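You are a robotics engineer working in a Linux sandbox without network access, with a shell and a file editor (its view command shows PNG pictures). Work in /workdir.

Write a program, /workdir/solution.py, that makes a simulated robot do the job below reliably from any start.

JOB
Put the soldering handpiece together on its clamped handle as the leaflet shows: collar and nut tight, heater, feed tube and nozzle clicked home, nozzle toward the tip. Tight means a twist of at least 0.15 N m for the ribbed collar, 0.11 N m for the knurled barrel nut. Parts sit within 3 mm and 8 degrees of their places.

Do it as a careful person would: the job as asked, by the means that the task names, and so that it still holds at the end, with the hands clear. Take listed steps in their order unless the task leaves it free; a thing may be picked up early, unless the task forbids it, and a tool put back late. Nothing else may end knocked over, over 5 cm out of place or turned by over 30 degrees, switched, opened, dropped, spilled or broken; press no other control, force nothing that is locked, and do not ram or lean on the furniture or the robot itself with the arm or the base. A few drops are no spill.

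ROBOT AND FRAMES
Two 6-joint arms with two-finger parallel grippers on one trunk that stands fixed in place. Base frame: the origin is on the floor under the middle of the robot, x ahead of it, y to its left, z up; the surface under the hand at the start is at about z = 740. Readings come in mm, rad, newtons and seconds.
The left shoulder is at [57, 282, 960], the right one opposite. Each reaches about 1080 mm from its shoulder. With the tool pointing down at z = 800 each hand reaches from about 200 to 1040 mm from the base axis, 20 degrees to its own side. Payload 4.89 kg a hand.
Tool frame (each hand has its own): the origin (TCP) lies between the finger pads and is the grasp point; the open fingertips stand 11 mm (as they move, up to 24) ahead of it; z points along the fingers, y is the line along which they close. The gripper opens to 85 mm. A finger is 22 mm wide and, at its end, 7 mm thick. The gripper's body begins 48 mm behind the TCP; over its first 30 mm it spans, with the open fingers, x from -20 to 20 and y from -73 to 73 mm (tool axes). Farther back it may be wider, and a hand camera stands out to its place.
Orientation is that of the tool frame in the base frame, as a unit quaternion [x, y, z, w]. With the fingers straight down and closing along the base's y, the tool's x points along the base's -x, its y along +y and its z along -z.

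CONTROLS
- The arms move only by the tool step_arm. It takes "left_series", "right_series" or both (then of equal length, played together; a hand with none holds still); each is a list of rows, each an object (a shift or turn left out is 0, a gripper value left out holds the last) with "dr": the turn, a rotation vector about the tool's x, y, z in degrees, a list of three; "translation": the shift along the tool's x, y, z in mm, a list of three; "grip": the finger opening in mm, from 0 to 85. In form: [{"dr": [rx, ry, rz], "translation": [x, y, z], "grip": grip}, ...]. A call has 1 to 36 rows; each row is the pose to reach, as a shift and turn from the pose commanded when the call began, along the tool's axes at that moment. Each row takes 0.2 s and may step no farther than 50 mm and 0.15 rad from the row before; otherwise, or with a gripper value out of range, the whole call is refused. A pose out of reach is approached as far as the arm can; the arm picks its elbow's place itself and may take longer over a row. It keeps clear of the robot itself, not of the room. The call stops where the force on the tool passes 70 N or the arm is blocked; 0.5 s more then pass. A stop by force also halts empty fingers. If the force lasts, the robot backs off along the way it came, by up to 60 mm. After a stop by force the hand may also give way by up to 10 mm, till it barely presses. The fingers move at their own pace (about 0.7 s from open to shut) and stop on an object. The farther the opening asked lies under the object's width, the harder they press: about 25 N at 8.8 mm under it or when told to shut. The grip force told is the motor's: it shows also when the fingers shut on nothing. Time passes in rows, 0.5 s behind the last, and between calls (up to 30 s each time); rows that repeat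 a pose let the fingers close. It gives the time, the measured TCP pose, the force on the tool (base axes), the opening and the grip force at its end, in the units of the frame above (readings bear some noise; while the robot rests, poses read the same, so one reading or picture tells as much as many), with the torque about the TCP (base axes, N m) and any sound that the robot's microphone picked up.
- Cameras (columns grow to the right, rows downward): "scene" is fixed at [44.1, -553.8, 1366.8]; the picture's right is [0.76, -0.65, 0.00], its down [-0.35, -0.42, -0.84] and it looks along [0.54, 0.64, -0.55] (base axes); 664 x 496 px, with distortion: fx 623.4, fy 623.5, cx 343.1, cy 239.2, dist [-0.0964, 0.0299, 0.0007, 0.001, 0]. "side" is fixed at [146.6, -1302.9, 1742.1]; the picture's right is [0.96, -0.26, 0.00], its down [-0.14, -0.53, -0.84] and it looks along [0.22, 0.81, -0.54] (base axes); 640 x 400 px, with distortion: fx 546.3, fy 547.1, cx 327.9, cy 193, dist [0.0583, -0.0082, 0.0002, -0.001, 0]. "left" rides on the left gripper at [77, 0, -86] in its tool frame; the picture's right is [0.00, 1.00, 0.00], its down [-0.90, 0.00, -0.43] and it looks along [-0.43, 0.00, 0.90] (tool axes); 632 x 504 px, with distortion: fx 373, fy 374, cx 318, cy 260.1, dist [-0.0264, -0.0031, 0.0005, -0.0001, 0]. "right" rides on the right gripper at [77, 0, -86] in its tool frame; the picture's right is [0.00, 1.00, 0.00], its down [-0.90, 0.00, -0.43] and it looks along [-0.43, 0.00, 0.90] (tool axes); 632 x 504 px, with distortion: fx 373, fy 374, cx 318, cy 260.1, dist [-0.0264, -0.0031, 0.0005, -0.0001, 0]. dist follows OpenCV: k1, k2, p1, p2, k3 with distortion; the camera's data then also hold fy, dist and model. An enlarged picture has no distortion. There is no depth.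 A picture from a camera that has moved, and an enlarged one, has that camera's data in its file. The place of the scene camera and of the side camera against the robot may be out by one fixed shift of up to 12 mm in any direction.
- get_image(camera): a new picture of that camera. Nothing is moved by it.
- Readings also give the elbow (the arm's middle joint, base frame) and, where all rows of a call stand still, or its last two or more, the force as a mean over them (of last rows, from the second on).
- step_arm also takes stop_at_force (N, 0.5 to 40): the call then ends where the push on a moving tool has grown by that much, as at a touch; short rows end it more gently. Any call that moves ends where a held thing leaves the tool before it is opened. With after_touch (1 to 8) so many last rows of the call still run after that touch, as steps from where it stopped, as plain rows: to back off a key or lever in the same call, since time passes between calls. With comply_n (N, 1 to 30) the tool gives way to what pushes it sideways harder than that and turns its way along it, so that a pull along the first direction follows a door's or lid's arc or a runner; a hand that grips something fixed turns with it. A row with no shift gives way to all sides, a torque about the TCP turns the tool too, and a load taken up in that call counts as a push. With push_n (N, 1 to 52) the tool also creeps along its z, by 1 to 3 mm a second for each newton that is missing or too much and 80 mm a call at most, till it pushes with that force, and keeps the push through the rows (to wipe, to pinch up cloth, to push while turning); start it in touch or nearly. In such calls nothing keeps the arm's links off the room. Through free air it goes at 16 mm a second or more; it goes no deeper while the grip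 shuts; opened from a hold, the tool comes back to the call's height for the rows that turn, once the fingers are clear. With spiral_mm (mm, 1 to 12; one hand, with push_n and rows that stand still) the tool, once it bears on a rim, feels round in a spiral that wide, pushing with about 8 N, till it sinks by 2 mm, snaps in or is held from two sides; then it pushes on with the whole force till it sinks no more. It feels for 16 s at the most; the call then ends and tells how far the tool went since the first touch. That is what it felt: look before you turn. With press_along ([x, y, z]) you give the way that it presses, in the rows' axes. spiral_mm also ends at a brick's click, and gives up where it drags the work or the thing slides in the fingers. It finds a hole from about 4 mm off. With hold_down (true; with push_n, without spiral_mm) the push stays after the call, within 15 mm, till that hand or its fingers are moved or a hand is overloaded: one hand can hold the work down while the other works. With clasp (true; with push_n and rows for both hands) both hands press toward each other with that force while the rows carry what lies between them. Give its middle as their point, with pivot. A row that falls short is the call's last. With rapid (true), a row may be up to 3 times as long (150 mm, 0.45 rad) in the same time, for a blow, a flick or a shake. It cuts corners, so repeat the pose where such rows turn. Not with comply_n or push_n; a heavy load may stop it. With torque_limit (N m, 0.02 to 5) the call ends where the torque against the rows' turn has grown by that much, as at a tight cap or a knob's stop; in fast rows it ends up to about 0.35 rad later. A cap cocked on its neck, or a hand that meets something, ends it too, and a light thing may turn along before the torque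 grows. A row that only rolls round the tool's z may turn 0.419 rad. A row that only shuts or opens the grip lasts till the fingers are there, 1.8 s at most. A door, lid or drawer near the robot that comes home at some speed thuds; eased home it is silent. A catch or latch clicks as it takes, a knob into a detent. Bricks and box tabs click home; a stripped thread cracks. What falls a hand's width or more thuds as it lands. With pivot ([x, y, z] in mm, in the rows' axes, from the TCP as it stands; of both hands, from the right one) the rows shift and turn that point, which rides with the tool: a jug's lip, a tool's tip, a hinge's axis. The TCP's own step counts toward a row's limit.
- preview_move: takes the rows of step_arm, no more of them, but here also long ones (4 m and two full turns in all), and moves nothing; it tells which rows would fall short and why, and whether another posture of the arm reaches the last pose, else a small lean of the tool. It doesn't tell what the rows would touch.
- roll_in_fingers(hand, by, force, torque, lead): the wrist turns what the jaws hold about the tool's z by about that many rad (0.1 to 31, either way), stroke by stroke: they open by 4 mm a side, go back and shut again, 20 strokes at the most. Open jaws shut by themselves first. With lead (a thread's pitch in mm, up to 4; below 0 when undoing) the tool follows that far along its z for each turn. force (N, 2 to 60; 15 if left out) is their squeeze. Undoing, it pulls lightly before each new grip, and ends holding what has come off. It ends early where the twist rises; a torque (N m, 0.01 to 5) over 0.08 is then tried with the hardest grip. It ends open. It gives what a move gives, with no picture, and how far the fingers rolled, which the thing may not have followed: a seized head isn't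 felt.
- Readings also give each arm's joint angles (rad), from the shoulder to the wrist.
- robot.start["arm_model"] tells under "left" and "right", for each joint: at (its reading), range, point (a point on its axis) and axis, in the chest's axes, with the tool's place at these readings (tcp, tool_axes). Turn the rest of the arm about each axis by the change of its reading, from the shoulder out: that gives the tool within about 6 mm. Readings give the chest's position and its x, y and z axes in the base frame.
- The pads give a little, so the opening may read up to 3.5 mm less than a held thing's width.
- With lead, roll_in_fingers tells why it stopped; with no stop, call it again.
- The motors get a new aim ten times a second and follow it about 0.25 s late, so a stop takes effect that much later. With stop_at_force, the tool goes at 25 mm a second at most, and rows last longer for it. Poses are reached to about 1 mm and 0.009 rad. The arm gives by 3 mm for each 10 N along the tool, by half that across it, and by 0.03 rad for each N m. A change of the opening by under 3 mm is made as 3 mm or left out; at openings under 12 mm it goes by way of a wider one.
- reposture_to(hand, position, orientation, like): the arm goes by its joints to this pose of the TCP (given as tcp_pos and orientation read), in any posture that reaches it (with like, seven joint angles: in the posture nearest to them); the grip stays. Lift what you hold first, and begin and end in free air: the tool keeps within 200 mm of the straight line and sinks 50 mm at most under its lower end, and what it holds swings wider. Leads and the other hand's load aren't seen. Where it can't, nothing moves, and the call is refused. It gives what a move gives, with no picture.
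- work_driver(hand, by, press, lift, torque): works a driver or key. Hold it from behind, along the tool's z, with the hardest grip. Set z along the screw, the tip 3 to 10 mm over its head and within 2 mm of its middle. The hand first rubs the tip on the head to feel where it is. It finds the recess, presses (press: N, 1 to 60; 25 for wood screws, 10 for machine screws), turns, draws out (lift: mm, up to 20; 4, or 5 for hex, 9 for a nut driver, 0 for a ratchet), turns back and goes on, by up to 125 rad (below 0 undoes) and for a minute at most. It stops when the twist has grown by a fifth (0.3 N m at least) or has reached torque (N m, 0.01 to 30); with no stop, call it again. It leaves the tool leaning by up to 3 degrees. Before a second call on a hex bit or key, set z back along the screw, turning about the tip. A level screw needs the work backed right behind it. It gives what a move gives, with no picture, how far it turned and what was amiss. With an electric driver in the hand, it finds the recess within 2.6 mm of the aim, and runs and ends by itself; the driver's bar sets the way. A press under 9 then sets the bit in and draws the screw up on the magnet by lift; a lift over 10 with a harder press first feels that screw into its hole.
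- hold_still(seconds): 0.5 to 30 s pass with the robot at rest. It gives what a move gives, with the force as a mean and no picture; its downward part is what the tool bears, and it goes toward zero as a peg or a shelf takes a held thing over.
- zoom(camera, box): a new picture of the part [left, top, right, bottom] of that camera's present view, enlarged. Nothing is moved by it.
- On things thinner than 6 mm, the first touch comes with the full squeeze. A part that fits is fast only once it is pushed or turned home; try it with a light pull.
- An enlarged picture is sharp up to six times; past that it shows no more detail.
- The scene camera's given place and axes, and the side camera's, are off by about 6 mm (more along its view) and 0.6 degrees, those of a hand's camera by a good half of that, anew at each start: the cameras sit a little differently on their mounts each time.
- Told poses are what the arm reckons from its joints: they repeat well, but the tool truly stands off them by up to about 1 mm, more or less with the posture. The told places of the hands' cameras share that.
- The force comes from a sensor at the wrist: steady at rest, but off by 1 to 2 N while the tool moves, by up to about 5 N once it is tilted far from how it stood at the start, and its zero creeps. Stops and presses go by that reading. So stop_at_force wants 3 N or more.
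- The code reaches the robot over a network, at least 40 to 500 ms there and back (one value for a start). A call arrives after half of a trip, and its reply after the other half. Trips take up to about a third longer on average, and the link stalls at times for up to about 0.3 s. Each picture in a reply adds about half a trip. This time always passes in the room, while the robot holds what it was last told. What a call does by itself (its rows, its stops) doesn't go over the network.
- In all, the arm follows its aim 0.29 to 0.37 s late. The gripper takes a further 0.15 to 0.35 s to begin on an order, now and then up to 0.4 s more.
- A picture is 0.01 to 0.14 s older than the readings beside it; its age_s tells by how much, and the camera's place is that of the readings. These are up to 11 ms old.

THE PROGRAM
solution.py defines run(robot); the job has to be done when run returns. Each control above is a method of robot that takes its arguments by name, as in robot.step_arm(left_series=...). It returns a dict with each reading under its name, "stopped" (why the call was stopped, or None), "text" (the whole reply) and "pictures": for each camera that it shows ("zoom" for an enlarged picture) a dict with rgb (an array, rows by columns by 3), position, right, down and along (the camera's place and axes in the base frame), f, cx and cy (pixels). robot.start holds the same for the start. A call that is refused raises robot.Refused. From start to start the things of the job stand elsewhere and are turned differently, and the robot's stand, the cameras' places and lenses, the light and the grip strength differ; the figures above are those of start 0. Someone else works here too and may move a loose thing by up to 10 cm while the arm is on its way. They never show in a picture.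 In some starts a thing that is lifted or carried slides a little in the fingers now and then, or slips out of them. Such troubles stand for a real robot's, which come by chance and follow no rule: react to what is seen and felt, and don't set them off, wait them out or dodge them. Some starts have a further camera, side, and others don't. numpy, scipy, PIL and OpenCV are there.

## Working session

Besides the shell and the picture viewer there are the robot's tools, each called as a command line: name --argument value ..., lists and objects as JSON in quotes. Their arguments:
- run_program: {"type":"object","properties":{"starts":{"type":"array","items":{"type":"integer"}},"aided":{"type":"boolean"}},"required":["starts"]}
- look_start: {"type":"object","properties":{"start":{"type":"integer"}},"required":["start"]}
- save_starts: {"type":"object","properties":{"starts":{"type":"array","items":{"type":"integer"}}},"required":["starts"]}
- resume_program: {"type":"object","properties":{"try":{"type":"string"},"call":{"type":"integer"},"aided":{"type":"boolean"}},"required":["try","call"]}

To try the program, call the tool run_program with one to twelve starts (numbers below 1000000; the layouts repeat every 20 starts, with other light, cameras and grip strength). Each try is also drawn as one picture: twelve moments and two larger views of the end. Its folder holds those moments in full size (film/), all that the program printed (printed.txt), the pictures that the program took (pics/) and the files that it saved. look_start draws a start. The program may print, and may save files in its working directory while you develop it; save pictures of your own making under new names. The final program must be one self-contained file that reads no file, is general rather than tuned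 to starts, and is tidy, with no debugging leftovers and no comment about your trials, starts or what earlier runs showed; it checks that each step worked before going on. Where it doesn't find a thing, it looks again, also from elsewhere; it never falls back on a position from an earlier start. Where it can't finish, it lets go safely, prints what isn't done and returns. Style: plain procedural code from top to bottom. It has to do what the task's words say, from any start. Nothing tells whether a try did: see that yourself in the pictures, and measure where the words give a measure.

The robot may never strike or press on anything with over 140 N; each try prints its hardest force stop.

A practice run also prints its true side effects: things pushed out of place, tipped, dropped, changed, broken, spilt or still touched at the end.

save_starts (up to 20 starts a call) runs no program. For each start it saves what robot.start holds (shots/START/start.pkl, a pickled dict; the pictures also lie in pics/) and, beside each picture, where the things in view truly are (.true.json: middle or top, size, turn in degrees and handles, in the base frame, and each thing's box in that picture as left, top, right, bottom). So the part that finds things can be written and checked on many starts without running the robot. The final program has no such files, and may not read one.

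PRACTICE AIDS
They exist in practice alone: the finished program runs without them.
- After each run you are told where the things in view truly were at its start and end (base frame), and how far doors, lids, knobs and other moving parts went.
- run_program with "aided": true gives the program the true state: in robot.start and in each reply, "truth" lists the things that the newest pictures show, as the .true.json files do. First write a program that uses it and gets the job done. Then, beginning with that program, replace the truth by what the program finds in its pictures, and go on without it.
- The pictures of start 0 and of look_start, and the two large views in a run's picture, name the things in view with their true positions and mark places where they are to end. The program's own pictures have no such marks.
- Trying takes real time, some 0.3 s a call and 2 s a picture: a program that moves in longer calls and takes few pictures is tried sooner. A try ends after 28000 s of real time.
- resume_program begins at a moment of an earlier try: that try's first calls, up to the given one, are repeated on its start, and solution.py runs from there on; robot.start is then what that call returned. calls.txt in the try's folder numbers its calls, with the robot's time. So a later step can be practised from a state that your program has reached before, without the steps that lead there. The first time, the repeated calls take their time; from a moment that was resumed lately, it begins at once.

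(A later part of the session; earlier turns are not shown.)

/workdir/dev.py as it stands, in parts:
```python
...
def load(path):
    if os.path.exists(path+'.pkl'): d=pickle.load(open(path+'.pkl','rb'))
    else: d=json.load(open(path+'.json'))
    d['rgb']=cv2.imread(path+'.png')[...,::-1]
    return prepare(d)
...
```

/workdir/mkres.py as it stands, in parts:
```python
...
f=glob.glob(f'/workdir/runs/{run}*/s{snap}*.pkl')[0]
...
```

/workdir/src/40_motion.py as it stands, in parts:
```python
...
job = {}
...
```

```bash
cd /workdir && cat lg.sh dm.py; ls runs | tail -20; grep -v '^      ' runs/017_start46/log.txt | cut -c1-230 | sed -n 1,200p
```

```text
#!/bin/bash
# lg.sh RUNDIR FROMCALL TOCALL [width]
awk -v a=$2 -v b=$3 '{ if (match($0,/^ *#[0-9]+/)) {n=substr($0,RSTART,RLENGTH); gsub(/[^0-9]/,"",n); c=n+0} ; if (c>=a && c<=b) print }' /workdir/runs/$1/log.txt | grep -v -E '^       [a-z]+ \[' | sed 's/: the force on the tool changed.*//; s/_series//; s/step_arm //; s/stop_at_force/F/' | cut -c1-${4:-170}
import sys,cv2,glob,numpy as np,argparse
a=argparse.ArgumentParser(); a.add_argument('dir'); a.add_argument('pats',nargs='*',default=['*']); a.add_argument('-c',type=int,default=4); a.add_argument('-s',type=float,default=.7); a.add_argument('-o',default='tmp/m.png'); a.add_argument('-k',type=int,default=0);a.add_argument('-m',type=int,default=24)
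a=a.parse_args()
d=glob.glob(f'runs/{a.dir}*')[0] if not a.dir.startswith('runs') else a.dir
fs=sorted({f for p in a.pats for f in glob.glob(f'{d}/d{p}.jpg')+glob.glob(f'{d}/pics/{p}_*.png')*(p[0].isdigit() and '*' not in p)},key=lambda f:f.split('/')[-1].lstrip('d'))[a.k:a.k+a.m]
ims=[]
for f in fs:
    im=cv2.imread(f)[::-1,::-1]
    if f.endswith('png'): im=(255*(im/255.)**.7).astype(np.uint8)
    im=cv2.resize(im,(int(632*a.s),int(504*a.s)),interpolation=cv2.INTER_AREA)
    cv2.putText(im,f.split('/')[-1][:-4],(5,18),0,0.55,(0,0,0),4);cv2.putText(im,f.split('/')[-1][:-4],(5,18),0,0.55,(0,255,255),1); ims.append(im)
while len(ims)%a.c: ims.append(ims[0]*0)
cv2.imwrite(a.o,np.vstack([np.hstack(ims[i:i+a.c]) for i in range(0,len(ims),a.c)])); print(len(fs))
016_start26
016_start28
016_start30
016_start31
016_start32
016_start34
016_start35
016_start36
017_start40
017_start41
017_start42
017_start43
017_start44
017_start45
017_start46
017_start47
017_start48
017_start49
017_start50
017_start52
handle 0.6760357 [556.81  29.42 740.  ] 0.6247083045854751
cal 0.81 [ 5.32 -3.68 -7.94  0.32 -0.06  0.01]
cal 0.81 [ 6.32  1.28 -6.02  0.02  0.22  0.05]
cal 0.79 [ 6.65  0.81 -6.33 -0.1   0.26 -0.48]
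cal 0.8 [ 0.79  3.26 -4.44 -0.35  0.02 -0.01]
cal 0.8 [ 6.29  1.81 -5.3   0.04  0.31  0.13]
cal 0.73 [ 6.64  0.66 -3.46  0.06  0.37  0.06]
calibrated left [-2.42  0.16  5.31 -0.27 -0.11 -0.09  4.12  1.54  0.99 -0.34] [560.92  31.   740.99] 0.28045296216279625 0.7256073532275487 [1.02 0.05]
cal 0.77 [-0.47  1.45 -1.63 -0.    0.31  0.03]
cal 0.83 [ 0.03 -1.35 -2.14 -0.19  0.03  0.13]
cal 0.9 [-0.31 -1.53 -2.7   0.09  0.05  0.31]
cal 0.81 [ 2.77 -1.48 -3.   -0.14 -0.33  0.  ]
cal 0.81 [-0.4  -1.39 -3.08 -0.36  0.07  0.01]
cal 0.8 [-0.11 -0.95 -3.74 -0.47 -0.1  -0.02]
calibrated right [-1.42 -0.44  2.88 -0.06  0.03  0.06 -0.19 -2.25 -0.48  0.24] [560.74  28.75 740.51] 0.5178366458751182 0.7584682004036447 [1.24 0.1 ]
found nut 0.97 [ 639.22 -245.44  747.73] tilt 0
found spacer 0.93 [423.55 -75.84 747.42] tilt 0
found barrel 0.90 [709.29 131.35 764.73] tilt 0
found collar 0.80 [365.15  -1.79 752.76] tilt 109
found bracket 0.80 [677.03  61.13 743.98] tilt 0
found heater 0.78 [608.53 239.43 786.63] tilt 0
found tube 0.77 [ 625.43 -101.03  779.98] tilt 0
found tip 0.73 [548.53 239.65 775.6 ] tilt 0
found nozzle 0.70 [ 626.16 -161.38  772.47] tilt 0
== snap surveyed call 77 t 89.9 cpu 91
way heater fit left 0.0 slant 0 0 [ 0.    0.   53.85] 19 19
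confirm heater 0.76 [ 2.75  1.64 -0.  ]
   #82 t=142 step_arm {'left_series': 16, 'stop_at_force': 5} [611.8, 241.4, 801.5] F [0.1, -0.1, 1.0] w 18.7 | 
watch right ahead 42 theirs -28 azimuth 32 [1.34 0.65 0.22 0.03 0.1  0.43 0.99 0.86 0.99 1.37 1.98]
gauge heater [0.37 0.8  0.3  0.81] [-0.81 -0.79  1.47 -1.04 -8.29 -0.   -0.29  0.97 -0.15 -0.57 -0.15  0.    0.22 -2.01 -0.37]
  slid? -24 0 [0.51 0.72 0.29 0.81] [-10.66   0.95   3.75   1.55   7.47  -0.    -0.28   0.93   0.2   -0.42   0.08   0.     0.46  -1.8   -0.84]
  slid? -16 0 [0.56 0.72 0.35 0.81] [-7.17  0.81  2.67  1.26  1.27 -0.   -0.26  0.92  0.15 -0.41  0.09  0.    0.4  -1.84 -0.77]
  slid? -8 0 [0.71 0.72 0.54 0.81] [-3.8   0.75  1.68  0.84  2.16  0.   -0.27  0.93  0.15 -0.41  0.1   0.    0.36 -1.89 -0.74]
align heater off [ 0.66  0.35 15.46] askew [ 0.86 -5.7   0.  ]
gauge heater [0.68 0.76 0.54 0.75] [-0.28  0.03  0.06  0.28  1.94  0.    0.36  1.17  0.24 -0.42  0.11  0.   -0.48 -2.29 -0.78]
align heater off [-0.62 -0.07 -0.84] askew [ 0.31  1.71 -0.  ]
gauge heater [0.58 0.76 0.81 0.78] [-0.26 -0.    0.16 -0.01  2.39  0.    0.03  1.03  0.07 -0.43  0.12  0.    0.22 -2.01 -0.69]
align heater off [-0.63 -0.39  0.45] askew [-0.09  3.34 -0.  ]
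gauge heater [0.69 0.78 0.79 0.75] [-0.03  0.    0.11  0.56  0.14  0.   -0.03  0.83  0.09 -0.43  0.11 -0.    0.04 -1.85 -0.66]
align heater off [ 0.8   0.23 -0.03] askew [ 0.75 -0.1  -0.  ]
gauge heater [0.64 0.8  0.79 0.77] [-0.09 -0.02  0.17  0.12 -0.04  0.   -0.09  1.09  0.23 -0.43  0.11  0.    0.17 -2.08 -0.85]
align heater off [-0.29  0.09 -0.  ] askew [ 0.44  0.12 -0.  ]
   #102 t=198 step_arm {'left_series': 11, 'stop_at_force': 4} [563.2, 30.0, 916.8] F [-0.5, 0.3, 1.4] w 4.7 | 
enter heater False depth 6.1
   #103 t=200 step_arm {'left_series': 7, 'stop_at_force': 4} [563.0, 30.2, 910.9] F [-0.2, 0.0, 1.3] w 4.7 | stopped in row 7 (left hand): the force on the tool changed by as much as was asked; the commanded pose now lies on the 
sunk heater 2.2
   #104 t=205 step_arm {'left_series': 23, 'stop_at_force': 25} [563.5, 29.9, 908.9] F [-4.0, 2.4, 22.1] w 4.7 | heard: snap
pressed heater 0.2 {'heater'}
watch right ahead 42 theirs -31 azimuth 32 [3.3  2.13 1.23 0.58 0.18 0.04 0.15 0.52 0.87 0.79 0.96 1.38 2.02]
examine heater 0.82 [ 0.71 -1.06 -1.06] [-0.21  0.01  0.2  -0.48  0.21 -0.  ] over 0.2
== snap carried_heater call 110 t 212.9 cpu 129
== snap done_heater call 110 t 212.9 cpu 129
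way bracket fit left 3.3 slant 30 30 [-9.9   0.   26.31] 37 34
confirm bracket 0.86 [1.19 1.96 0.46]
   #115 t=241 step_arm {'left_series': 5, 'stop_at_force': 5} [679.1, 67.9, 767.7] F [-0.7, -1.0, 0.6] w 36.9 | 
watch right ahead 42 theirs -98 azimuth 12 [3.24 2.64 1.6  1.05]
gauge bracket [0.78 0.66 0.73 0.89] [ 0.4   0.77  1.97 -0.06  0.66 -1.04 -0.02  0.82  0.96 -0.38  0.24 -0.    0.25 -1.68 -1.64]
align bracket off [ 0.96  0.26 15.34] askew [ 0.02  0.67 -1.15]
gauge bracket [0.79 0.86 0.71 0.69] [ 0.   -0.01  0.4  -0.08 -0.07  0.04  0.47  1.05  2.64 -0.2   0.16 -0.   -0.83 -2.07 -1.82]
align bracket off [-0.31 -0.33 -1.51] askew [-0.19 -0.09 -0.05]
   #127 t=264 step_arm {'left_series': 7, 'stop_at_force': 4} [558.9, 24.9, 958.5] F [-0.6, 0.7, -0.5] w 22.4 | 
enter bracket False depth 4.2
   #128 t=268 step_arm {'left_series': 15, 'stop_at_force': 4} [559.3, 24.8, 904.3] F [-0.2, 0.7, -0.6] w 22.4 | left hand out of reach, approached as far as the arm can: row 15 (row 15: the arm would meet the other arm; short by 
watch right ahead 42 theirs -93 azimuth 12 [3.81 3.02 2.39 1.65]
gauge bracket [0.76 0.65 0.64 0.74] [-0.03 -0.02  0.07 -0.15  0.11 -0.02  0.3   1.18  1.24 -0.39  0.28  0.    0.06 -1.93 -1.91]
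align bracket off [-0.03 -0.21  3.56] askew [-0.34  0.03 -0.04]
gauge bracket [0.69 0.67 0.7  0.73] [ 0.01  0.02 -0.12  0.19  0.04  0.11  0.26  1.18  1.11 -0.29  0.12  0.    0.57 -1.98 -1.96]
align bracket off [-0.19 -0.27 -3.43] askew [-0.15  0.09  0.05]
gauge bracket [0.72 0.72 0.68 0.71] [ 0.    0.01  0.01  0.02 -0.01 -0.06  0.18  0.9   1.13 -0.44  0.17  0.   -0.14 -1.75 -1.63]
align bracket off [-0.65 -0.12 -0.13] askew [ 0.56 -0.1  -0.02]
gauge bracket [0.72 0.71 0.7  0.72] [ 0.01  0.01 -0.12 -0.04  0.07  0.13  0.45  1.08  1.21 -0.47  0.15  0.   -0.45 -1.96 -1.67]
align bracket off [-0.16  0.41 -0.13] askew [0.07 0.06 0.13]
   #143 t=285 step_arm {'left_series': 10, 'stop_at_force': 4} [559.4, 25.4, 891.5] F [-0.1, 1.2, -0.9] w 22.4 | 
enter bracket False depth 5.9
   #144 t=288 step_arm {'left_series': 9, 'stop_at_force': 4} [559.4, 25.3, 879.2] F [0.4, 0.9, 0.1] w 22.4 | stopped in row 9 (left hand): the force on the tool changed by as much as was asked; the commanded pose now lies on the 
sunk bracket 1.0
watch right ahead 42 theirs -94 azimuth 32 [1.78 1.64 1.18 0.57 0.23 0.17 0.32 0.75 1.44 2.4  3.57 3.85 3.6 ]
examine bracket 0.81 [ 0.2  -0.76 -0.48] [ 0.17 -0.13  0.37  0.25 -0.14  0.14] over 0.4
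== snap carried_bracket call 150 t 296.1 cpu 153
== snap done_bracket call 150 t 296.1 cpu 153
way collar fit left 2.6 slant 39 70 [14.46  0.   23.48] 39 36
confirm collar 0.55 [1.37 2.58 0.07]
   #155 t=310 step_arm {'left_series': 10, 'stop_at_force': 5} [370.6, -10.3, 767.2] F [0.0, 1.6, -0.4] w 38.7 | 
watch right ahead 42 theirs -29 azimuth 42 [0.34 0.18 0.49 1.04 0.92 1.08 1.48 2.09]
gauge collar [0.77 0.89 0.82 0.85] [-0.99  0.97  0.98  0.25 -1.07  0.    0.44  1.06 -0.05 -0.22 -0.22  0.    0.36 -1.23 -0.94]
align collar off [-0.83 -0.13 14.41] askew [ 0.16 -1.17 -0.  ]
gauge collar [0.71 0.79 0.77 0.76] [-0.93 -0.06 -0.09  0.1  -0.05 -0.   -0.24  1.57 -0.19 -0.27 -0.11 -0.    1.07 -1.72 -0.96]
align collar off [-0.01 -0.16 -0.38] askew [ 0.33  0.04 -0.  ]
   #166 t=331 step_arm {'left_series': 11, 'stop_at_force': 4} [546.7, 37.8, 950.2] F [0.7, -3.2, -3.2] w 23.9 | 
enter collar False depth 5.9
   #167 t=339 step_arm {'left_series': 34, 'stop_at_force': 4} [546.8, 38.1, 886.9] F [0.8, -3.6, -2.0] w 23.9 | stopped in row 34 (left hand): the force on the tool changed by as much as was asked; the commanded pose now lies on 
sunk collar -0.0
watch right ahead 42 theirs -29 azimuth 32 [0.04 0.11 0.45 0.97 0.85 0.99 1.37 1.99]
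examine collar 0.69 [ 0.66 -0.7  -0.88] [-0.33 -0.06  2.29  0.5  -1.52 -0.  ] over -0.1
== snap carried_collar call 173 t 346.5 cpu 158
   #176 t=358 step_arm {'right_series': 15, 'stop_at_force': 5} [560.8, 30.0, 892.1] F [0.2, 0.6, 0.0] w 37.2 | 
   #177 t=412 roll_in_fingers {'hand': 'right', 'by': 12.5, 'torque': 0.22499999999999998, 'lead': 0.2} [559.8, 29.4, 889.8] F [-0.2, 0.4, -0.2] w 38.0 | fingers rolled: 12.497 strokes: 6
   #179 t=451 roll_in_fingers {'hand': 'right', 'by': 12.5, 'torque': 0.22499999999999998, 'lead': 0.2} [560.2, 29.9, 890.6] F [-0.3, 0.4, 0.4] w 37.7 | fingers rolled: 6.283 strokes: 5 stopped: the twist at the wrist rose to the 
   #181 t=465 roll_in_fingers {'hand': 'right', 'by': 12.5, 'torque': 0.22499999999999998, 'lead': 0.2} [560.9, 30.4, 892.1] F [-1.3, 0.1, -0.5] w 37.7 | fingers rolled: 0.0 strokes: 2 stopped: the twist at the wrist rose to the t
watch left ahead -38 theirs 44 azimuth -18 [2.33 1.54 0.98 0.66 0.58 0.77 0.41 0.15 0.14 0.4  0.9  1.67 2.7 ]
examine collar 0.71 [ 0.47  0.37 -0.29] [-0.21  0.14 -2.38 -0.63 -1.35 -0.  ] over -4.7
== snap done_collar call 187 t 474.4 cpu 159
way spacer fit left 0.3 slant 0 0 [ 0.    0.   27.15] 23 17
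confirm spacer 0.82 [ 1.18  3.3  -0.  ]
Setback: the spacer lies a little elsewhere than planned.
== snap setback_spacer call 196 t 495.6 cpu 161
way spacer fit left 0.3 slant 0 0 [ 0.    0.   27.15] 23 17
confirm spacer 0.83 [-0.14  0.12 -0.  ]
   #200 t=505 step_arm {'left_series': 6, 'stop_at_force': 5} [424.4, -73.2, 767.1] F [-0.1, 0.3, 1.1] w 23.7 | 
watch right ahead 42 theirs -28 azimuth 12 [2.35 2.34 2.8  2.52 2.59 2.74 3.34 3.2  3.49 3.86 4.38]
gauge spacer [0.83 0.78 0.   0.85] [ 0.2   1.05  1.1   0.4  -0.67  0.    0.53  0.94 -0.18 -0.39  0.02 -0.    0.24 -1.6  -0.57]
align spacer off [ 0.15 -0.64 15.72] askew [ 0.6  -0.63  0.  ]
gauge spacer [0.77 0.81 0.   0.84] [ 0.15  0.18 -0.11  0.72 -0.15 -0.    0.11  1.32  0.52 -0.38  0.    0.    0.4  -2.04 -1.13]
align spacer off [ 0.24  0.06 -1.41] askew [ 0.59 -0.4   0.  ]
   #211 t=524 step_arm {'left_series': 9, 'stop_at_force': 4} [560.9, 30.1, 955.9] F [0.3, -0.4, 1.1] w 8.8 | 
enter spacer False depth 5.6
   #212 t=528 step_arm {'left_series': 21, 'stop_at_force': 4} [561.5, 29.9, 918.7] F [-0.3, -0.1, 1.6] w 8.8 | stopped in row 21 (left hand): the force on the tool changed by as much as was asked; the commanded pose now lies on t
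sunk spacer 0.3
watch right ahead 42 theirs -29 azimuth 32 [3.47 2.28 1.34 0.67 0.24 0.09 0.15 0.5  0.99 0.88 1.01 1.42 2.02]
examine spacer 0.74 [ 0.62 -0.77 -1.2 ] [-0.06  0.2   0.63 -0.48 -0.19  0.  ] over 0.6
== snap carried_spacer call 218 t 536.3 cpu 165
== snap done_spacer call 218 t 536.3 cpu 165
way tip fit left 0.2 slant 0 0 [ 0.   0.  38.9] 23 17
confirm tip 0.74 [ 3.11  1.43 -0.  ]
   #223 t=551 step_arm {'left_series': 14, 'stop_at_force': 5} [551.6, 240.3, 786.3] F [-0.4, 0.0, 1.2] w 22.9 | 
watch right ahead 42 theirs -28 azimuth 32 [1.4  0.71 0.33 0.19 0.24 0.53 1.11 1.02 1.14 1.52 2.08]
gauge tip [0.79 0.86 0.74 0.83] [-0.05  1.13  1.78  0.18  0.42 -0.    0.24  1.   -0.11 -0.24  0.03 -0.    0.18 -1.69 -0.41]
align tip off [-0.45 -0.56 15.87] askew [0.14 0.33 0.  ]
gauge tip [0.7  0.85 0.84 0.86] [-0.11  0.07  0.22  0.13 -0.01  0.   -0.    1.19  0.04 -0.27  0.03 -0.    0.12 -2.1  -0.46]
align tip off [-0.19  0.08 -0.03] askew [ 0.02 -0.08  0.  ]
   #234 t=569 step_arm {'left_series': 11, 'stop_at_force': 4} [561.1, 29.7, 964.8] F [-0.4, -0.1, 1.1] w 8.8 | 
enter tip False depth 6.9
   #235 t=572 step_arm {'left_series': 13, 'stop_at_force': 4} [560.9, 29.7, 944.9] F [-0.1, 0.0, 1.9] w 8.8 | stopped in row 13 (left hand): the force on the tool changed by as much as was asked; the commanded pose now lies on th
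sunk tip 0.6
watch right ahead 42 theirs -29 azimuth 32 [3.46 2.26 1.32 0.64 0.21 0.03 0.11 0.45 0.96 0.85 0.99 1.37 1.99]
examine tip 0.63 [ 0.99 -1.15 -1.58] [-0.22  0.35  1.07 -0.29 -0.08  0.  ] over 1.1
== snap carried_tip call 240 t 578.0 cpu 170
== snap done_tip call 240 t 578.0 cpu 170
way barrel fit left 0.1 slant 0 0 [ 0.    0.   51.38] 27 24
confirm barrel 0.81 [1.81 1.02 0.  ]
   #245 t=591 step_arm {'left_series': 9, 'stop_at_force': 5} [710.9, 131.2, 791.8] F [-0.1, 0.3, 0.7] w 26.8 | 
watch right ahead 42 theirs -29 azimuth 32 [1.34 0.65 0.21 0.03 0.1  0.43 0.98 0.86 0.99 1.37 1.98]
gauge barrel [0.9  0.74 0.87 0.74] [-0.86  0.65  1.8  -0.44 -0.08  0.   -0.5   0.81  0.93 -0.22  0.19 -0.    1.5  -1.39 -1.35]
align barrel off [-0.97 -0.51 14.93] askew [-0.6   0.09 -0.  ]
gauge barrel [0.91 0.83 0.89 0.72] [ 0.15  0.03 -0.26  0.02 -0.3  -0.   -0.4   1.05  1.11 -0.22  0.2   0.    0.46 -2.12 -1.07]
align barrel off [ 0.26  0.01 -0.49] askew [ 0.13 -0.52 -0.  ]
   #256 t=608 step_arm {'left_series': 10, 'stop_at_force': 4} [561.0, 29.3, 1009.0] F [-0.3, -0.3, 1.3] w 12.7 | 
enter barrel False depth 6.2
   #257 t=616 step_arm {'left_series': 36, 'stop_at_force': 4} [561.5, 29.2, 943.8] F [-0.5, 0.0, 2.2] w 12.7 | stopped in row 36 (left hand): the force on the tool changed by as much as was asked; the commanded pose now lies on t
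sunk barrel 1.3
watch right ahead 42 theirs -28 azimuth 32 [3.52 2.31 1.35 0.66 0.22 0.03 0.1  0.42 1.   0.87 1.   1.37 1.97]
examine barrel 0.80 [ 1.   -0.88 -1.5 ] [ 0.03 -0.29  0.87 -0.95  0.55  0.  ] over 0.9
== snap carried_barrel call 263 t 623.3 cpu 174
== snap done_barrel call 263 t 623.3 cpu 174
way nut fit right 0.4 slant 0 0 [ 0.    0.   28.72] 37 34
confirm nut 0.84 [-0.37  0.41  0.  ]
   #269 t=637 step_arm {'right_series': 6, 'stop_at_force': 5} [638.8, -245.1, 768.7] F [0.3, 0.0, 0.2] w 36.9 | 
watch left ahead -38 theirs 32 azimuth -18 [2.67 2.26 2.2  2.28 3.01 1.77 1.15 0.84 0.78 1.06 1.65]
gauge nut [0.81 0.51 0.79 0.68] [-0.35 -1.11  0.01 -0.47 -0.57  0.   -0.22 -1.39  0.49 -0.25  0.15 -0.   -0.75  1.87  0.29]
align nut off [ 0.94 -0.29 14.5 ] askew [-0.17 -0.19  0.  ]
gauge nut [0.77 0.15 0.75 0.68] [-0.15 -0.07  0.22 -0.24  0.13 -0.   -0.26 -1.41  0.53 -0.26  0.06 -0.   -0.51  1.82  0.03]
align nut off [-0.38 -0.11 -0.19] askew [-0.43 -0.08  0.  ]
   #280 t=656 step_arm {'right_series': 8, 'stop_at_force': 4} [560.4, 30.0, 987.9] F [-0.4, -0.3, -0.1] w 22.4 | 
enter nut False depth 4.6
   #281 t=657 step_arm {'right_series': 4, 'stop_at_force': 4} [560.7, 30.3, 974.4] F [-1.0, 0.3, -0.2] w 22.4 | 
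watch left ahead -38 theirs 33 azimuth -28 [2.87 2.43 2.34 2.43 2.67 1.84 1.15 0.95 0.96 1.25 1.78]
gauge nut [0.76 0.81 0.77 0.81] [ 0.09  0.03 -0.15 -0.14  0.08 -0.    0.09 -1.36  0.41 -0.21 -0.06 -0.   -0.41  1.91  0.47]
align nut off [-0.72  0.16  0.33] askew [-0.57  0.04  0.  ]
gauge nut [0.74 0.8  0.77 0.78] [ 0.01  0.01 -0.    0.07 -0.03 -0.    0.12 -1.35 -0.39 -0.17 -0.42  0.   -0.43  1.79  0.61]
align nut off [-0.14 -0.35 -0.05] askew [-0. -0.  0.]
   #288 t=664 step_arm {'right_series': 10, 'stop_at_force': 4} [561.4, 29.6, 964.0] F [-0.3, 0.4, -0.2] w 22.4 | 
enter nut False depth 5.7
   #289 t=670 step_arm {'right_series': 26, 'stop_at_force': 4} [561.2, 30.3, 917.2] F [0.6, 0.1, 0.9] w 22.4 | stopped in row 26 (right hand): the force on the tool changed by as much as was asked; the commanded pose now lies on 
sunk nut 0.2
watch left ahead -38 theirs 33 azimuth -28 [2.12 1.49 1.1  0.94 1.05 0.54 0.18 0.1  0.27 0.69 1.36 2.31 3.5 ]
examine nut 0.76 [ 0.21  0.32 -0.29] [-0.11  0.3   2.73 -0.34 -0.08 -0.  ] over 0.7
== snap carried_nut call 295 t 677.9 cpu 179
   #299 t=690 step_arm {'left_series': 15, 'stop_at_force': 5} [560.4, 28.5, 919.5] F [0.0, -0.2, 1.5] w 35.1 | 
   #300 t=743 roll_in_fingers {'hand': 'left', 'by': 12.5, 'torque': 0.165, 'lead': 0.2} [560.5, 30.5, 917.3] F [-0.4, -0.4, 1.5] w 34.8 | fingers rolled: 12.497 strokes: 6
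   #302 t=803 roll_in_fingers {'hand': 'left', 'by': 12.5, 'torque': 0.165, 'lead': 0.2} [560.0, 30.8, 918.2] F [-0.3, 0.1, 1.1] w 34.3 | fingers rolled: 11.886 strokes: 7 stopped: the twist at the wrist rose to the torque asked f
   #304 t=818 roll_in_fingers {'hand': 'left', 'by': 12.5, 'torque': 0.165, 'lead': 0.2} [560.7, 30.2, 918.9] F [-0.1, -0.5, 1.5] w 34.3 | fingers rolled: 0.087 strokes: 2 stopped: the twist at the wrist rose to the torque asked f
watch right ahead 42 theirs -37 azimuth 32 [2.96 1.87 1.06 0.51 0.2  0.16 0.35 0.82 0.7  0.72 0.98 1.49 2.23]
examine nut 0.73 [ 0.63 -0.96 -0.98] [-0.29  0.16 -1.16 -0.18 -0.23  0.  ] over -3.2
== snap done_nut call 310 t 826.9 cpu 180
way tube fit right 0.6 slant 10 10 [ 5.42  0.   63.16] 24 15
confirm tube 0.78 [ 0.74 -0.11 -0.  ]
   #316 t=841 step_arm {'right_series': 10, 'stop_at_force': 5} [620.4, -102.0, 811.7] F [-0.8, -0.9, 1.5] w 23.7 | 
watch left ahead -40 theirs 62 azimuth -40 [9.35 8.23 7.34 4.29 1.62 0.53 0.52 0.87 0.67 0.58 0.74 1.18 1.87]
gauge tube [0.76 0.78 0.67 0.75] [-0.48 -1.04  0.77 -0.03  0.32  0.    1.32 -0.38  0.46 -0.16 -0.07  0.63 -0.45  3.23  0.02]
align tube off [ 0.04 -1.27 14.48] askew [0.21 0.66 0.  ]
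gauge tube [0.78 0.7  0.63 0.74] [-0.13 -0.03  0.12 -0.02  0.06 -0.    1.49 -0.04  0.5  -0.21  0.02  0.65 -1.02  3.6   0.1 ]
align tube off [-0.32  0.86  0.48] askew [ 0.11 -0.07  0.  ]
gauge tube [0.79 0.67 0.64 0.74] [-0.04 -0.05  0.11 -0.07 -0.14 -0.    1.54  0.09  0.53 -0.2  -0.02  0.62 -1.13  3.66  0.09]
align tube off [ 0.05 -0.11  0.17] askew [ 0.04 -0.22  0.  ]
   #330 t=862 step_arm {'right_series': 11, 'stop_at_force': 4} [558.1, -3.1, 917.5] F [-0.3, -0.3, 0.5] w 10.4 | 
enter tube False depth 6.1
   #331 t=863 step_arm {'right_series': 4, 'stop_at_force': 4} [558.1, -3.1, 917.0] F [-0.1, -0.2, 1.0] w 10.4 | stopped in row 3 (right hand): the force on the tool changed by as much as was asked; the commanded pose now lies on 
sunk tube 1.8
   #332 t=869 step_arm {'right_series': 23, 'stop_at_force': 25} [558.0, -2.8, 915.1] F [-1.1, -0.6, 20.3] w 10.4 | heard: snap
pressed tube -0.1 {'heater', 'tube'}
```

```bash
cd /workdir && ./lg.sh 017_start46 333 420 200; python3 dm.py runs/017_start43 '48*gauge' '49*gauge' -c 4 -s 0.75
```

```text
   #343 t=892 {'right': 15, 'F': 5} [625.0, -162.0, 773.8] F [-1.2, 0.4, 1.2] w 23.9 | 
watch left ahead -40 theirs -87 azimuth -50 [2.2  2.13 3.16 3.04 3.19 3.59 4.24 4.43 4.62]
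gauge nozzle [0.3  0.74 0.08 0.75] [-1.01  2.85  0.61  2.9   2.56 -1.3   0.16 -0.77  0.56 -0.05  0.26 -0.   -0.55  2.5   0.02]
  slid? -8 0 [ 0.4   0.75 -0.04  0.13] [-0.05 -3.73  0.43 -1.49 -7.84  3.95  0.13 -0.77  0.76  0.18  0.05 -0.    1.83  1.5  -1.47]
  slid? 8 8 [0.29 0.76 0.31 0.75] [-1.32  1.46  6.2   0.48  3.43 -3.62  0.16 -1.1  -0.18 -0.08  0.24  0.   -0.48  2.74  0.72]
Setback: the nozzle and its place are not seen clearly.
   #355 t=927 {'right': 6, 'F': 3} [409.2, 29.1, 770.5] F [-0.9, -0.2, 1.3] w 10.4 | 
   #356 t=929 {'right': 9, 'F': 3} [409.3, 29.3, 765.7] F [-1.0, -0.1, 0.6] w 10.4 | stopped in row 8 (right hand)
== snap setback_nozzle call 366 t 944.8 cpu 194
way nozzle fit left 0.7 slant 0 0 [ 3.  -0.  25.9] 24 21
confirm nozzle 0.65 [-0.36 -0.14  1.07]
   #370 t=956 {'left': 15, 'F': 5} [413.2, 29.1, 767.2] F [0.1, -0.3, 1.7] w 23.7 | 
watch right ahead 40 theirs -104 azimuth 50 [4.62 4.25 3.52 3.2  3.15 3.19 2.1  1.96 2.34 3.11 3.69 3.68 3.87]
gauge nozzle [0.79 0.8  0.1  0.75] [-0.62 -0.63  1.04  0.83 -0.33 -0.79  0.37  1.2   0.93  0.11  0.17 -0.   -0.37 -2.63 -1.15]
align nozzle off [-0.67 -0.5  14.95] askew [ 0.71 -0.21 -0.97]
gauge nozzle [0.79 0.84 0.45 0.74] [ 0.16 -0.1   0.25 -0.16  0.04 -0.23  0.57  1.04  1.05  0.21  0.21 -0.   -0.49 -2.18 -1.24]
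align nozzle off [ 0.23 -0.05  0.54] askew [-0.27 -0.   -0.4 ]
   #381 t=976 {'left': 11, 'F': 4} [560.1, -0.3, 941.3] F [0.1, 0.0, 2.3] w 9.9 | stopped in row 9 (left hand)
enter nozzle True depth 1.2
gauge nozzle [0.79 0.86 0.51 0.73] [ 0.04 -0.01  0.05 -0.04  0.02 -0.03  0.56  1.13  1.04  0.2   0.22 -0.   -0.22 -2.07 -1.37]
align nozzle off [ 0.15  0.07 -0.68] askew [-0.3   0.03 -0.43]
   #385 t=981 {'left': 10, 'F': 5} [560.0, -0.2, 941.6] F [0.5, -0.2, 2.5] w 9.9 | stopped in row 9 (left hand)
enter nozzle True depth 0.9
gauge nozzle [0.79 0.86 0.46 0.75] [-0.03  0.   -0.04 -0.02  0.    0.03  0.5   1.16  1.07  0.18  0.22 -0.   -0.04 -2.01 -1.44]
align nozzle off [ 0.1   0.01 -1.05] askew [-0.32  0.03 -0.39]
   #389 t=985 {'left': 10, 'F': 7} [560.1, -0.5, 940.3] F [-0.3, -0.5, 0.4] w 9.9 | stopped in row 10 (left hand)
enter nozzle True depth 2.2
gauge nozzle [0.77 0.87 0.48 0.74] [-0.03  0.02 -0.05  0.01 -0.03  0.05  0.55  1.25  1.17  0.17  0.23 -0.   -0.   -2.01 -1.56]
align nozzle off [ 0.13 -0.01 -0.59] askew [-0.31  0.01 -0.34]
   #393 t=990 {'left': 10, 'F': 10} [560.2, -0.6, 939.9] F [-1.2, 0.8, 8.1] w 9.9 | 
enter nozzle False depth 2.8
   #394 t=991 {'left': 5, 'F': 4} [560.2, -0.7, 936.5] F [-0.7, 0.0, -2.4] w 9.9 | stopped in row 3 (left hand)
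sunk nozzle 2.6
   #395 t=997 {'left': 24, 'F': 25} [560.5, -0.6, 935.0] F [-3.4, 1.6, 17.6] w 9.9 | heard: snap
pressed nozzle 1.1 {'nozzle', 'heater', 'tube'}
watch right ahead 40 theirs -102 azimuth 20 [1.89 1.65 0.89 0.39 0.14 0.15 0.41 0.94 1.73 2.78 3.68 3.27 3.09]
examine nozzle 0.70 [ 0.83 -0.97 -1.68] [-0.01  0.08  1.39 -0.22  0.45 -0.46] over 1.4
== snap carried_nozzle call 403 t 1007.4 cpu 199
== snap done_nozzle call 403 t 1007.4 cpu 199
The handpiece is assembled.
4
```

View /workdir/tmp/m.png

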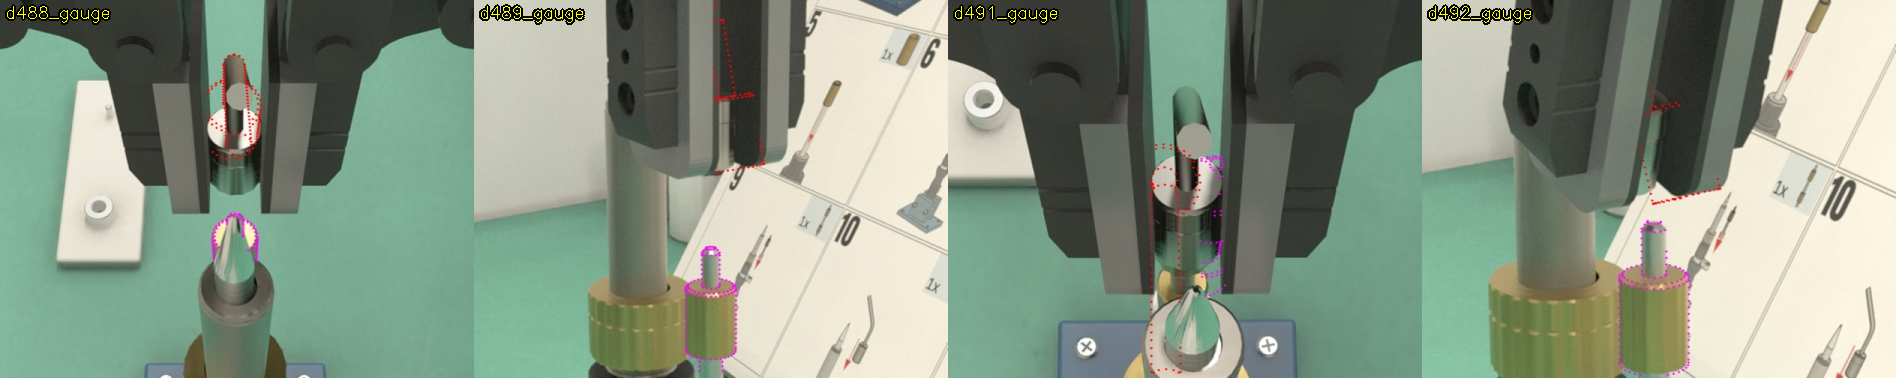

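```bash
cd /workdir && cat dev.py mkres.py py; for s in 43 46 47 49 50; do echo == $s; grep -n -E 'way nozzle|confirm nozzle|gauge nozzle|theirs' runs/017_start$s/log.txt | grep -A2 -E 'way nozzle' | cut -c1-200 | head -8; ls runs/017_start$s | grep done_tube; done; grep -A6 '"name": "nozzle\|nozzle' shots/6/*000_right.true.json shots/6/pics/000_right.true.json 2>/dev/null | head -30
```

```text
import glob,pickle,json,os
for f in sorted(glob.glob('/workdir/src/[0-8]*.py')): exec(compile(open(f).read(),f,'exec'))
np.set_printoptions(precision=2,suppress=True,linewidth=150)
def load(path):
    if os.path.exists(path+'.pkl'): d=pickle.load(open(path+'.pkl','rb'))
    else: d=json.load(open(path+'.json'))
    d['rgb']=cv2.imread(path+'.png')[...,::-1]
    return prepare(d)
def draw(view,items,gamma=.7,up=1):
    im=(255*(view['rgb'][...,::-1]/255.)**gamma).astype(np.uint8).copy()
    if up!=1: im=cv2.resize(im,None,fx=up,fy=up,interpolation=cv2.INTER_CUBIC)
    for k,it in enumerate(items):
        body,T=it[:2]; hid=it[2] if len(it)>2 else ()
        e=outline(body,T,hid); uv,_=edge_pixels(view,e,T)
        for u in uv[in_picture(view,uv)]: cv2.circle(im,tuple(np.round(((u+.5)*up-.5)*16).astype(int)),13,[(0,0,255),(255,0,255),(0,255,255),(255,255,0)][k%4],-1,cv2.LINE_AA,4)
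    return im
def sheet(ims,out='tmp/m.png',cols=3,scale=1,rot=True):
    ims=[cv2.resize(i[::-1,::-1] if rot else i,None,fx=scale,fy=scale,interpolation=cv2.INTER_AREA) for i in ims]
    while len(ims)%cols: ims.append(ims[0]*0)
    cv2.imwrite(out,np.vstack([np.hstack(ims[i:i+cols]) for i in range(0,len(ims),cols)]))
def section(view,T,rmax,z0,z1,s=12,gamma=.6):
    "image on the plane through the body's axis that faces the camera, with mm ticks"
    e=inv(T)[:3,3]; a=math.atan2(e[1],e[0])+math.pi/2
    r,z=np.meshgrid(np.arange(-rmax,rmax,1/s),np.arange(z1,z0,-1/s))
    P=np.stack([r*math.cos(a),r*math.sin(a),z],-1)
    im=sample(view['rgb'],pixels(view,apply(T,P)))[...,::-1]
    im=(255*(im/255.)**gamma).astype(np.uint8).copy()
    for zz in range(int(z0)+1,int(z1)):
        y=int(round((z1-zz)*s)); cv2.line(im,(0,y),(14 if zz%5==0 else 6,y),(0,0,255),1)
        if zz%5==0: cv2.putText(im,str(zz),(15,y+4),0,.4,(0,0,255),1)
    return im
def restore(path):
    job.update(pickle.load(open(glob.glob(path)[0],'rb')))
    if 'ground' not in job: job['ground']=np.full(MAP_SIZE,job['table'],np.float32)
def loadv(run,n):
    "view number n of a run (matched to its picture by the camera data)"
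    d=glob.glob(f'/workdir/runs/{run}*')[0] if '/' not in run else run
    m=pickle.load(open(f'{d}/v{n:03d}.pkl','rb'))
    fs=[f for f in sorted(glob.glob(f'{d}/pics/*.json')) if 'true' not in f]
    hit=[f for f in fs for j in [json.load(open(f))] if np.allclose(j['position'],m['told'][:3,3],atol=.02) and abs(j['f']-m['f'])<.02 and np.allclose([j['cx'],j['cy']],m['centre'],atol=.02)]
    v=load(hit[0][:-5]); v['fingers']=gripper(85)[:7]; v.update(m); v['n']=n; return v
import sys,glob,base64,zlib
run,snap,body=sys.argv[1:4]
f=glob.glob(f'/workdir/runs/{run}*/s{snap}*.pkl')[0]
blob=base64.b64encode(zlib.compress(open(f,'rb').read(),9)).decode()
open('/workdir/tmp/_res.py','w').write(f'''

import base64, zlib
def resume(robot):
    job.update(pickle.loads(zlib.decompress(base64.b64decode("{blob}"))))
    job.update(robot=robot, read=job.get('read', robot.start))
    if 'left_tcp_pos' in robot.start: job['read'] = robot.start
    DBG['calls'] = {int(f.split('/')[-1][1:4])}
    if 'ground' not in job: job['ground'] = np.full(MAP_SIZE, job['table'], np.float32)
'''+open(body).read())
print(f)
#!/bin/bash
cd /workdir; PYTHONPATH=$PYTHONPATH:/workdir exec python3 "$@"
== 43
298:way nozzle fit left 0.8 slant 0 0 [ 0.   0.  25.9] 24 21
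299:confirm nozzle 0.79 [ 1.39  0.81 -0.81]
301:watch right ahead 46 theirs -90 azimuth 56 [4.7  4.58 4.06 3.48 3.15 3.08 2.02 1.94 2.05 2.64 3.59 3.85 3.76]
--
314:way nozzle fit left 0.6 slant 0 0 [ 0.   0.  25.9] 24 21
315:confirm nozzle -0.04 [-0.16 -0.14  6.85]
318:watch right ahead 46 theirs -44 azimuth 26 [2.21 1.32 0.7  0.33 0.22 0.36 0.74 0.41 0.33 0.5  0.94 1.63 2.56]
s476_done_tube.pkl.z
== 46
241:way nozzle fit right 1.1 slant 0 0 [ 0.   0.  25.9] 24 21
242:confirm nozzle 0.71 [-0.35  0.21  0.02]
244:watch left ahead -40 theirs -87 azimuth -50 [2.2  2.13 3.16 3.04 3.19 3.59 4.24 4.43 4.62]
--
252:way nozzle fit left 0.7 slant 0 0 [ 3.  -0.  25.9] 24 21
253:confirm nozzle 0.65 [-0.36 -0.14  1.07]
255:watch right ahead 40 theirs -104 azimuth 50 [4.62 4.25 3.52 3.2  3.15 3.19 2.1  1.96 2.34 3.11 3.69 3.68 3.87]
s338_done_tube.pkl.z
== 47
276:way nozzle fit right 1.1 slant 0 0 [ 0.   0.  25.9] 24 21
277:confirm nozzle 0.86 [ 1.16  0.45 -0.16]
279:watch left ahead -40 theirs -90 azimuth -50 [2.04 3.1  3.03 3.22 3.65 4.34 4.34 4.57]
--
301:way nozzle fit left 0.7 slant 0 0 [ 3.  -0.  25.9] 24 21
302:confirm nozzle 0.02 [ 0.04 -0.05 -6.78]
305:watch right ahead 40 theirs -54 azimuth 20 [2.04 1.22 0.65 0.35 0.3  0.5  0.57 0.31 0.31 0.57 1.09 1.85 2.84]
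s428_done_tube.pkl.z
== 49
326:way nozzle fit right 1.2 slant 0 0 [ 0.   0.  27.4] 24 21
327:confirm nozzle 0.76 [ 1.93 -0.26 -0.46]
329:watch left ahead -40 theirs -92 azimuth -50 [1.75 2.42 2.48 2.61 3.02 3.55 3.55 3.91]
--
349:way nozzle fit left 0.6 slant 0 0 [ 0.   0.  25.9] 24 21
350:confirm nozzle 0.26 [ 11.58 -10.15  -0.35]
353:watch right ahead 40 theirs -54 azimuth 51 [2.01 1.2  0.65 0.35 0.31 0.52 0.55 0.29 0.3  0.57 1.1  1.87 2.87]
s522_done_tube.pkl.z
== 50
258:way nozzle fit right 2.3 slant 0 0 [ 0.   0.  25.9] 24 21
259:confirm nozzle 0.77 [ 0.31 -0.18 -0.39]
261:watch left ahead -28 theirs -91 azimuth -48 [2.41 2.1  3.13 3.03 3.18 3.59 3.9  3.84 4.04 4.49]
--
289:way nozzle fit left 0.7 slant 0 0 [ 0.   0.  25.9] 24 21
290:confirm nozzle 0.00 [ 0.18 -0.05 -7.08]
293:watch right ahead 41 theirs -34 azimuth 31 [1.98 1.12 0.51 0.16 0.05 0.19 0.58 0.73 0.64 0.82 1.26 2.14]
s362_done_tube.pkl.z
shots/6/pics/000_right.true.json:{"time_s": 0.0, "things": [{"name": "feed bracket", "centre": [676.0, 73.0, 744.0], "size": [46.0, 23.0, 8.0], "yaw": 97.0, "tilt": 0, "foot_top_z": [740.0, 748.0], "box": [542, 280, 581, 298]}, {"name": "brass spacer", "centre": [423.0, -73.0, 747.0], "size": [9.0, 9.0, 15.0], "yaw": 48.0, "tilt": 0, "foot_top_z": [740.0, 755.0], "box": [480, 68, 495, 79]}, {"name": "soldering tip", "centre": [550.0, 240.0, 776.0], "size": [9.0, 9.0, 57.0], "yaw": 90.0, "tilt": 0, "foot_top_z": [748.0, 805.0]}, {"name": "steel barrel", "centre": [709.0, 131.0, 765.0], "size": [15.0, 15.0, 50.0], "yaw": -118.0, "tilt": 0, "foot_top_z": [740.0, 790.0], "box": [589, 303, 624, 334]}, {"name": "ceramic heater", "centre": [610.0, 240.0, 787.0], "size": [10.0, 10.0, 78.0], "yaw": -90.0, "tilt": 0, "foot_top_z": [748.0, 826.0]}, {"name": "ribbed collar", "centre":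 [366.0, 0.0, 753.0], "size": [25.0, 25.0, 32.0], "yaw": -105.0, "tilt": 110, "foot_top_z": [733.0, 772.0], "box": [554, -3, 599, 26]}, {"name": "knurled barrel nut", "centre": [638.0, -244.0, 747.0], "size": [23.0, 23.0, 15.0], "yaw": -106.0, "tilt": 0, "foot_top_z": [740.0, 755.0], "box": [312, 253, 330, 274]}, {"name": "feed tube", "centre": [625.0, -100.0, 780.0], "size": [10.0, 10.0, 64.0], "yaw": -90.0, "tilt": 0, "foot_top_z": [748.0, 812.0], "box": [434, 253, 455, 280]}, {"name": "bent nozzle", "centre": [616.0, -160.0, 772.0], "size": [27.0, 10.0, 49.0], "yaw": 0.0, "tilt": 0, "foot_top_z": [748.0, 797.0], "box": [384, 251, 398, 266]}, {"name": "orange-banded potentiometer", "centre": [529.0, -313.0, 761.0], "size": [24.0, 50.0, 32.0], "yaw": -90.0, "tilt": 0, "foot_top_z": [745.0, 778.0], "box": [246, 156, 270, 209]}, {"name": "blue-banded potentiometer", "centre": [529.0, -359.0, 761.0], "size": [24.0, 50.0, 32.0], "yaw": -90.0, "tilt": 0, "foot_top_z": [745.0, 778.0], "box": [204, 156, 229, 209]}, {"name": "orange-sleeved lead", "centre": [637.0, -313.0, 760.0], "corners": [[554.0, -313.0, 776.0], [554.0, -313.0, 776.0], [719.0, -317.0, 745.0], [719.0, -317.0, 745.0]], "top_z": 777.0, "box": [256, 209, 270, 317]}, {"name": "purple-banded potentiometer", "centre": [529.0, -405.0, 761.0], "size": [24.0, 50.0, 32.0], "yaw": -90.0, "tilt": 0, "foot_top_z": [745.0, 778.0], "box": [161, 156, 189, 209]}, {"name": "blue-sleeved lead", "centre": [637.0, -359.0, 760.0], "corners": [[554.0, -359.0, 776.0], [554.0, -359.0, 776.0], [719.0, -354.0, 745.0], [719.0, -354.0, 745.0]], "top_z": 777.0, "box": [215, 209, 241, 317]}, {"name": "tub of rivets", "centre": [871.0, 409.0, 769.0], "size": [52.0, 52.0, 58.0], "yaw": -77.0, "tilt": 0, "foot_top_z": [740.0, 798.0]}, {"name":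 "purple-sleeved lead", "centre": [637.0, -405.0, 760.0], "corners": [[554.0, -405.0, 776.0], [554.0, -405.0, 776.0], [719.0, -408.0, 745.0], [719.0, -408.0, 745.0]], "top_z": 777.0, "box": [172, 209, 201, 317]}]}
```

```bash
cd /workdir && python3 - <<'E'
import re
s=open('dev.py').read()
s=s.replace("""    job.update(pickle.load(open(glob.glob(path)[0],'rb')))""","""    f=glob.glob(path)[0]; raw=open(f,'rb').read()
    job.update(pickle.loads(zlib.decompress(raw) if f.endswith('.z') else raw))""")
open('dev.py','w').write(s)
s=open('mkres.py').read()
s=s.replace("s{snap}*.pkl')","s{snap}*.pkl.z')").replace("zlib.compress(open(f,'rb').read(),9)","open(f,'rb').read()")
open('mkres.py','w').write(s)
E
for s in 43 46 47 49 50; do echo == $s; awk '/way nozzle/{c++} c==1' runs/017_start$s/log.txt | cut -c1-190 | head -7; n=$(ls runs/017_start$s | grep done_tube | cut -c2-4); ls runs/017_start$s | grep '^d' | awk -v n=$n '{k=substr($0,2,3)+0; if (k>n && k<n+16) printf "%s ", $0}'; echo; done
```

```text
== 43
way nozzle fit left 0.8 slant 0 0 [ 0.   0.  25.9] 24 21
confirm nozzle 0.79 [ 1.39  0.81 -0.81]
   #482 t=1178 step_arm {'left_series': 15, 'stop_at_force': 5} [625.4, -59.4, 774.2] F [0.6, -0.5, -0.2] w 24.0 | 
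watch right ahead 46 theirs -90 azimuth 56 [4.7  4.58 4.06 3.48 3.15 3.08 2.02 1.94 2.05 2.64 3.59 3.85 3.76]
gauge nozzle [0.2  0.76 0.15 0.76] [-2.38 -2.73  0.14 -4.61  3.33  4.63 -0.57 -0.36  0.36 -0.04  0.1   0.    0.5  -0.96 -0.15]
  slid? -32 8 [0.31 0.84 0.17 0.76] [-7.64 -1.36  4.15 -2.28  0.08  1.71 -0.56 -0.72 -0.26 -0.04  0.12 -0.    0.47 -0.63  0.49]
  slid? -24 8 [0.32 0.84 0.38 0.76] [-5.75 -3.32  5.11  0.06 -1.96  2.64 -0.53 -0.62 -0.   -0.05  0.1  -0.    0.56 -0.53  0.14]
d480_pick.jpg d488_gauge.jpg d489_gauge.jpg d491_gauge.jpg 
== 46
way nozzle fit right 1.1 slant 0 0 [ 0.   0.  25.9] 24 21
confirm nozzle 0.71 [-0.35  0.21  0.02]
   #343 t=892 step_arm {'right_series': 15, 'stop_at_force': 5} [625.0, -162.0, 773.8] F [-1.2, 0.4, 1.2] w 23.9 | 
watch left ahead -40 theirs -87 azimuth -50 [2.2  2.13 3.16 3.04 3.19 3.59 4.24 4.43 4.62]
gauge nozzle [0.3  0.74 0.08 0.75] [-1.01  2.85  0.61  2.9   2.56 -1.3   0.16 -0.77  0.56 -0.05  0.26 -0.   -0.55  2.5   0.02]
  slid? -8 0 [ 0.4   0.75 -0.04  0.13] [-0.05 -3.73  0.43 -1.49 -7.84  3.95  0.13 -0.77  0.76  0.18  0.05 -0.    1.83  1.5  -1.47]
  slid? 8 8 [0.29 0.76 0.31 0.75] [-1.32  1.46  6.2   0.48  3.43 -3.62  0.16 -1.1  -0.18 -0.08  0.24  0.   -0.48  2.74  0.72]
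d341_pick.jpg d349_gauge.jpg d350_gauge.jpg 
== 47
way nozzle fit right 1.1 slant 0 0 [ 0.   0.  25.9] 24 21
confirm nozzle 0.86 [ 1.16  0.45 -0.16]
   #433 t=1248 step_arm {'right_series': 15, 'stop_at_force': 5} [625.7, -159.7, 773.8] F [-0.1, -0.4, -0.7] w 24.0 | 
watch left ahead -40 theirs -90 azimuth -50 [2.04 3.1  3.03 3.22 3.65 4.34 4.34 4.57]
gauge nozzle [0.39 0.78 0.   0.76] [-2.28  1.59 -0.67  2.58  1.99  0.18  0.73 -0.03  0.45 -0.    0.11  0.   -1.59  1.02  0.4 ]
  slid? -8 0 [0.53 0.78 0.   0.76] [-1.31  0.07  1.49 -0.05 -2.32  1.61  0.73 -0.01  0.5  -0.01  0.11 -0.   -1.59  1.    0.35]
align nozzle off [ 0.36 -0.42 15.54] askew [-0.08  5.7   1.15]
d431_pick.jpg d439_gauge.jpg d440_gauge.jpg d442_gauge.jpg d443_gauge.jpg 
== 49
way nozzle fit right 1.2 slant 0 0 [ 0.   0.  27.4] 24 21
confirm nozzle 0.76 [ 1.93 -0.26 -0.46]
   #528 t=1200 step_arm {'right_series': 15, 'stop_at_force': 5} [626.4, -159.4, 773.2] F [0.9, -0.5, 0.2] w 23.7 | 
watch left ahead -40 theirs -92 azimuth -50 [1.75 2.42 2.48 2.61 3.02 3.55 3.55 3.91]
gauge nozzle [0.59 0.73 0.16 0.76] [-1.69  1.09  0.53  1.15  1.28  0.17  0.65  0.02 -0.19  0.15 -0.02 -0.   -1.35  1.99  0.  ]
align nozzle off [-1.59 -0.55 13.99] askew [1.12 1.01 0.34]
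gauge nozzle [0.62 0.19 0.1  0.77] [ 0.   -0.21 -0.5  -0.42 -0.18 -0.41 -1.65  2.55 -0.25  0.04  0.03  0.    0.03  0.54  0.65]
d526_pick.jpg d534_gauge.jpg d535_gauge.jpg d537_gauge.jpg 
== 50
way nozzle fit right 2.3 slant 0 0 [ 0.   0.  25.9] 24 21
confirm nozzle 0.77 [ 0.31 -0.18 -0.39]
   #367 t=907 step_arm {'right_series': 15, 'stop_at_force': 5} [724.6, -59.1, 775.1] F [0.4, 0.2, 0.7] w 24.0 | 
watch left ahead -28 theirs -91 azimuth -48 [2.41 2.1  3.13 3.03 3.18 3.59 3.9  3.84 4.04 4.49]
gauge nozzle [0.54 0.68 0.35 0.76] [-1.66 -0.04 -1.05  2.01  1.77  1.57 -0.26  0.71  0.02 -0.16  0.12 -0.   -0.43  0.3   0.43]
  slid? 0 8 [0.46 0.71 0.62 0.76] [-3.27 -0.96  5.57  0.19 -0.55 -0.21 -0.24 -0.07 -1.01 -0.12  0.15 -0.   -0.24  0.85  1.34]
align nozzle off [ 0.29 -3.32 12.77] askew [ 0.43 -0.43 -0.24]
d365_pick.jpg d373_gauge.jpg d374_gauge.jpg d376_gauge.jpg d377_gauge.jpg 
```

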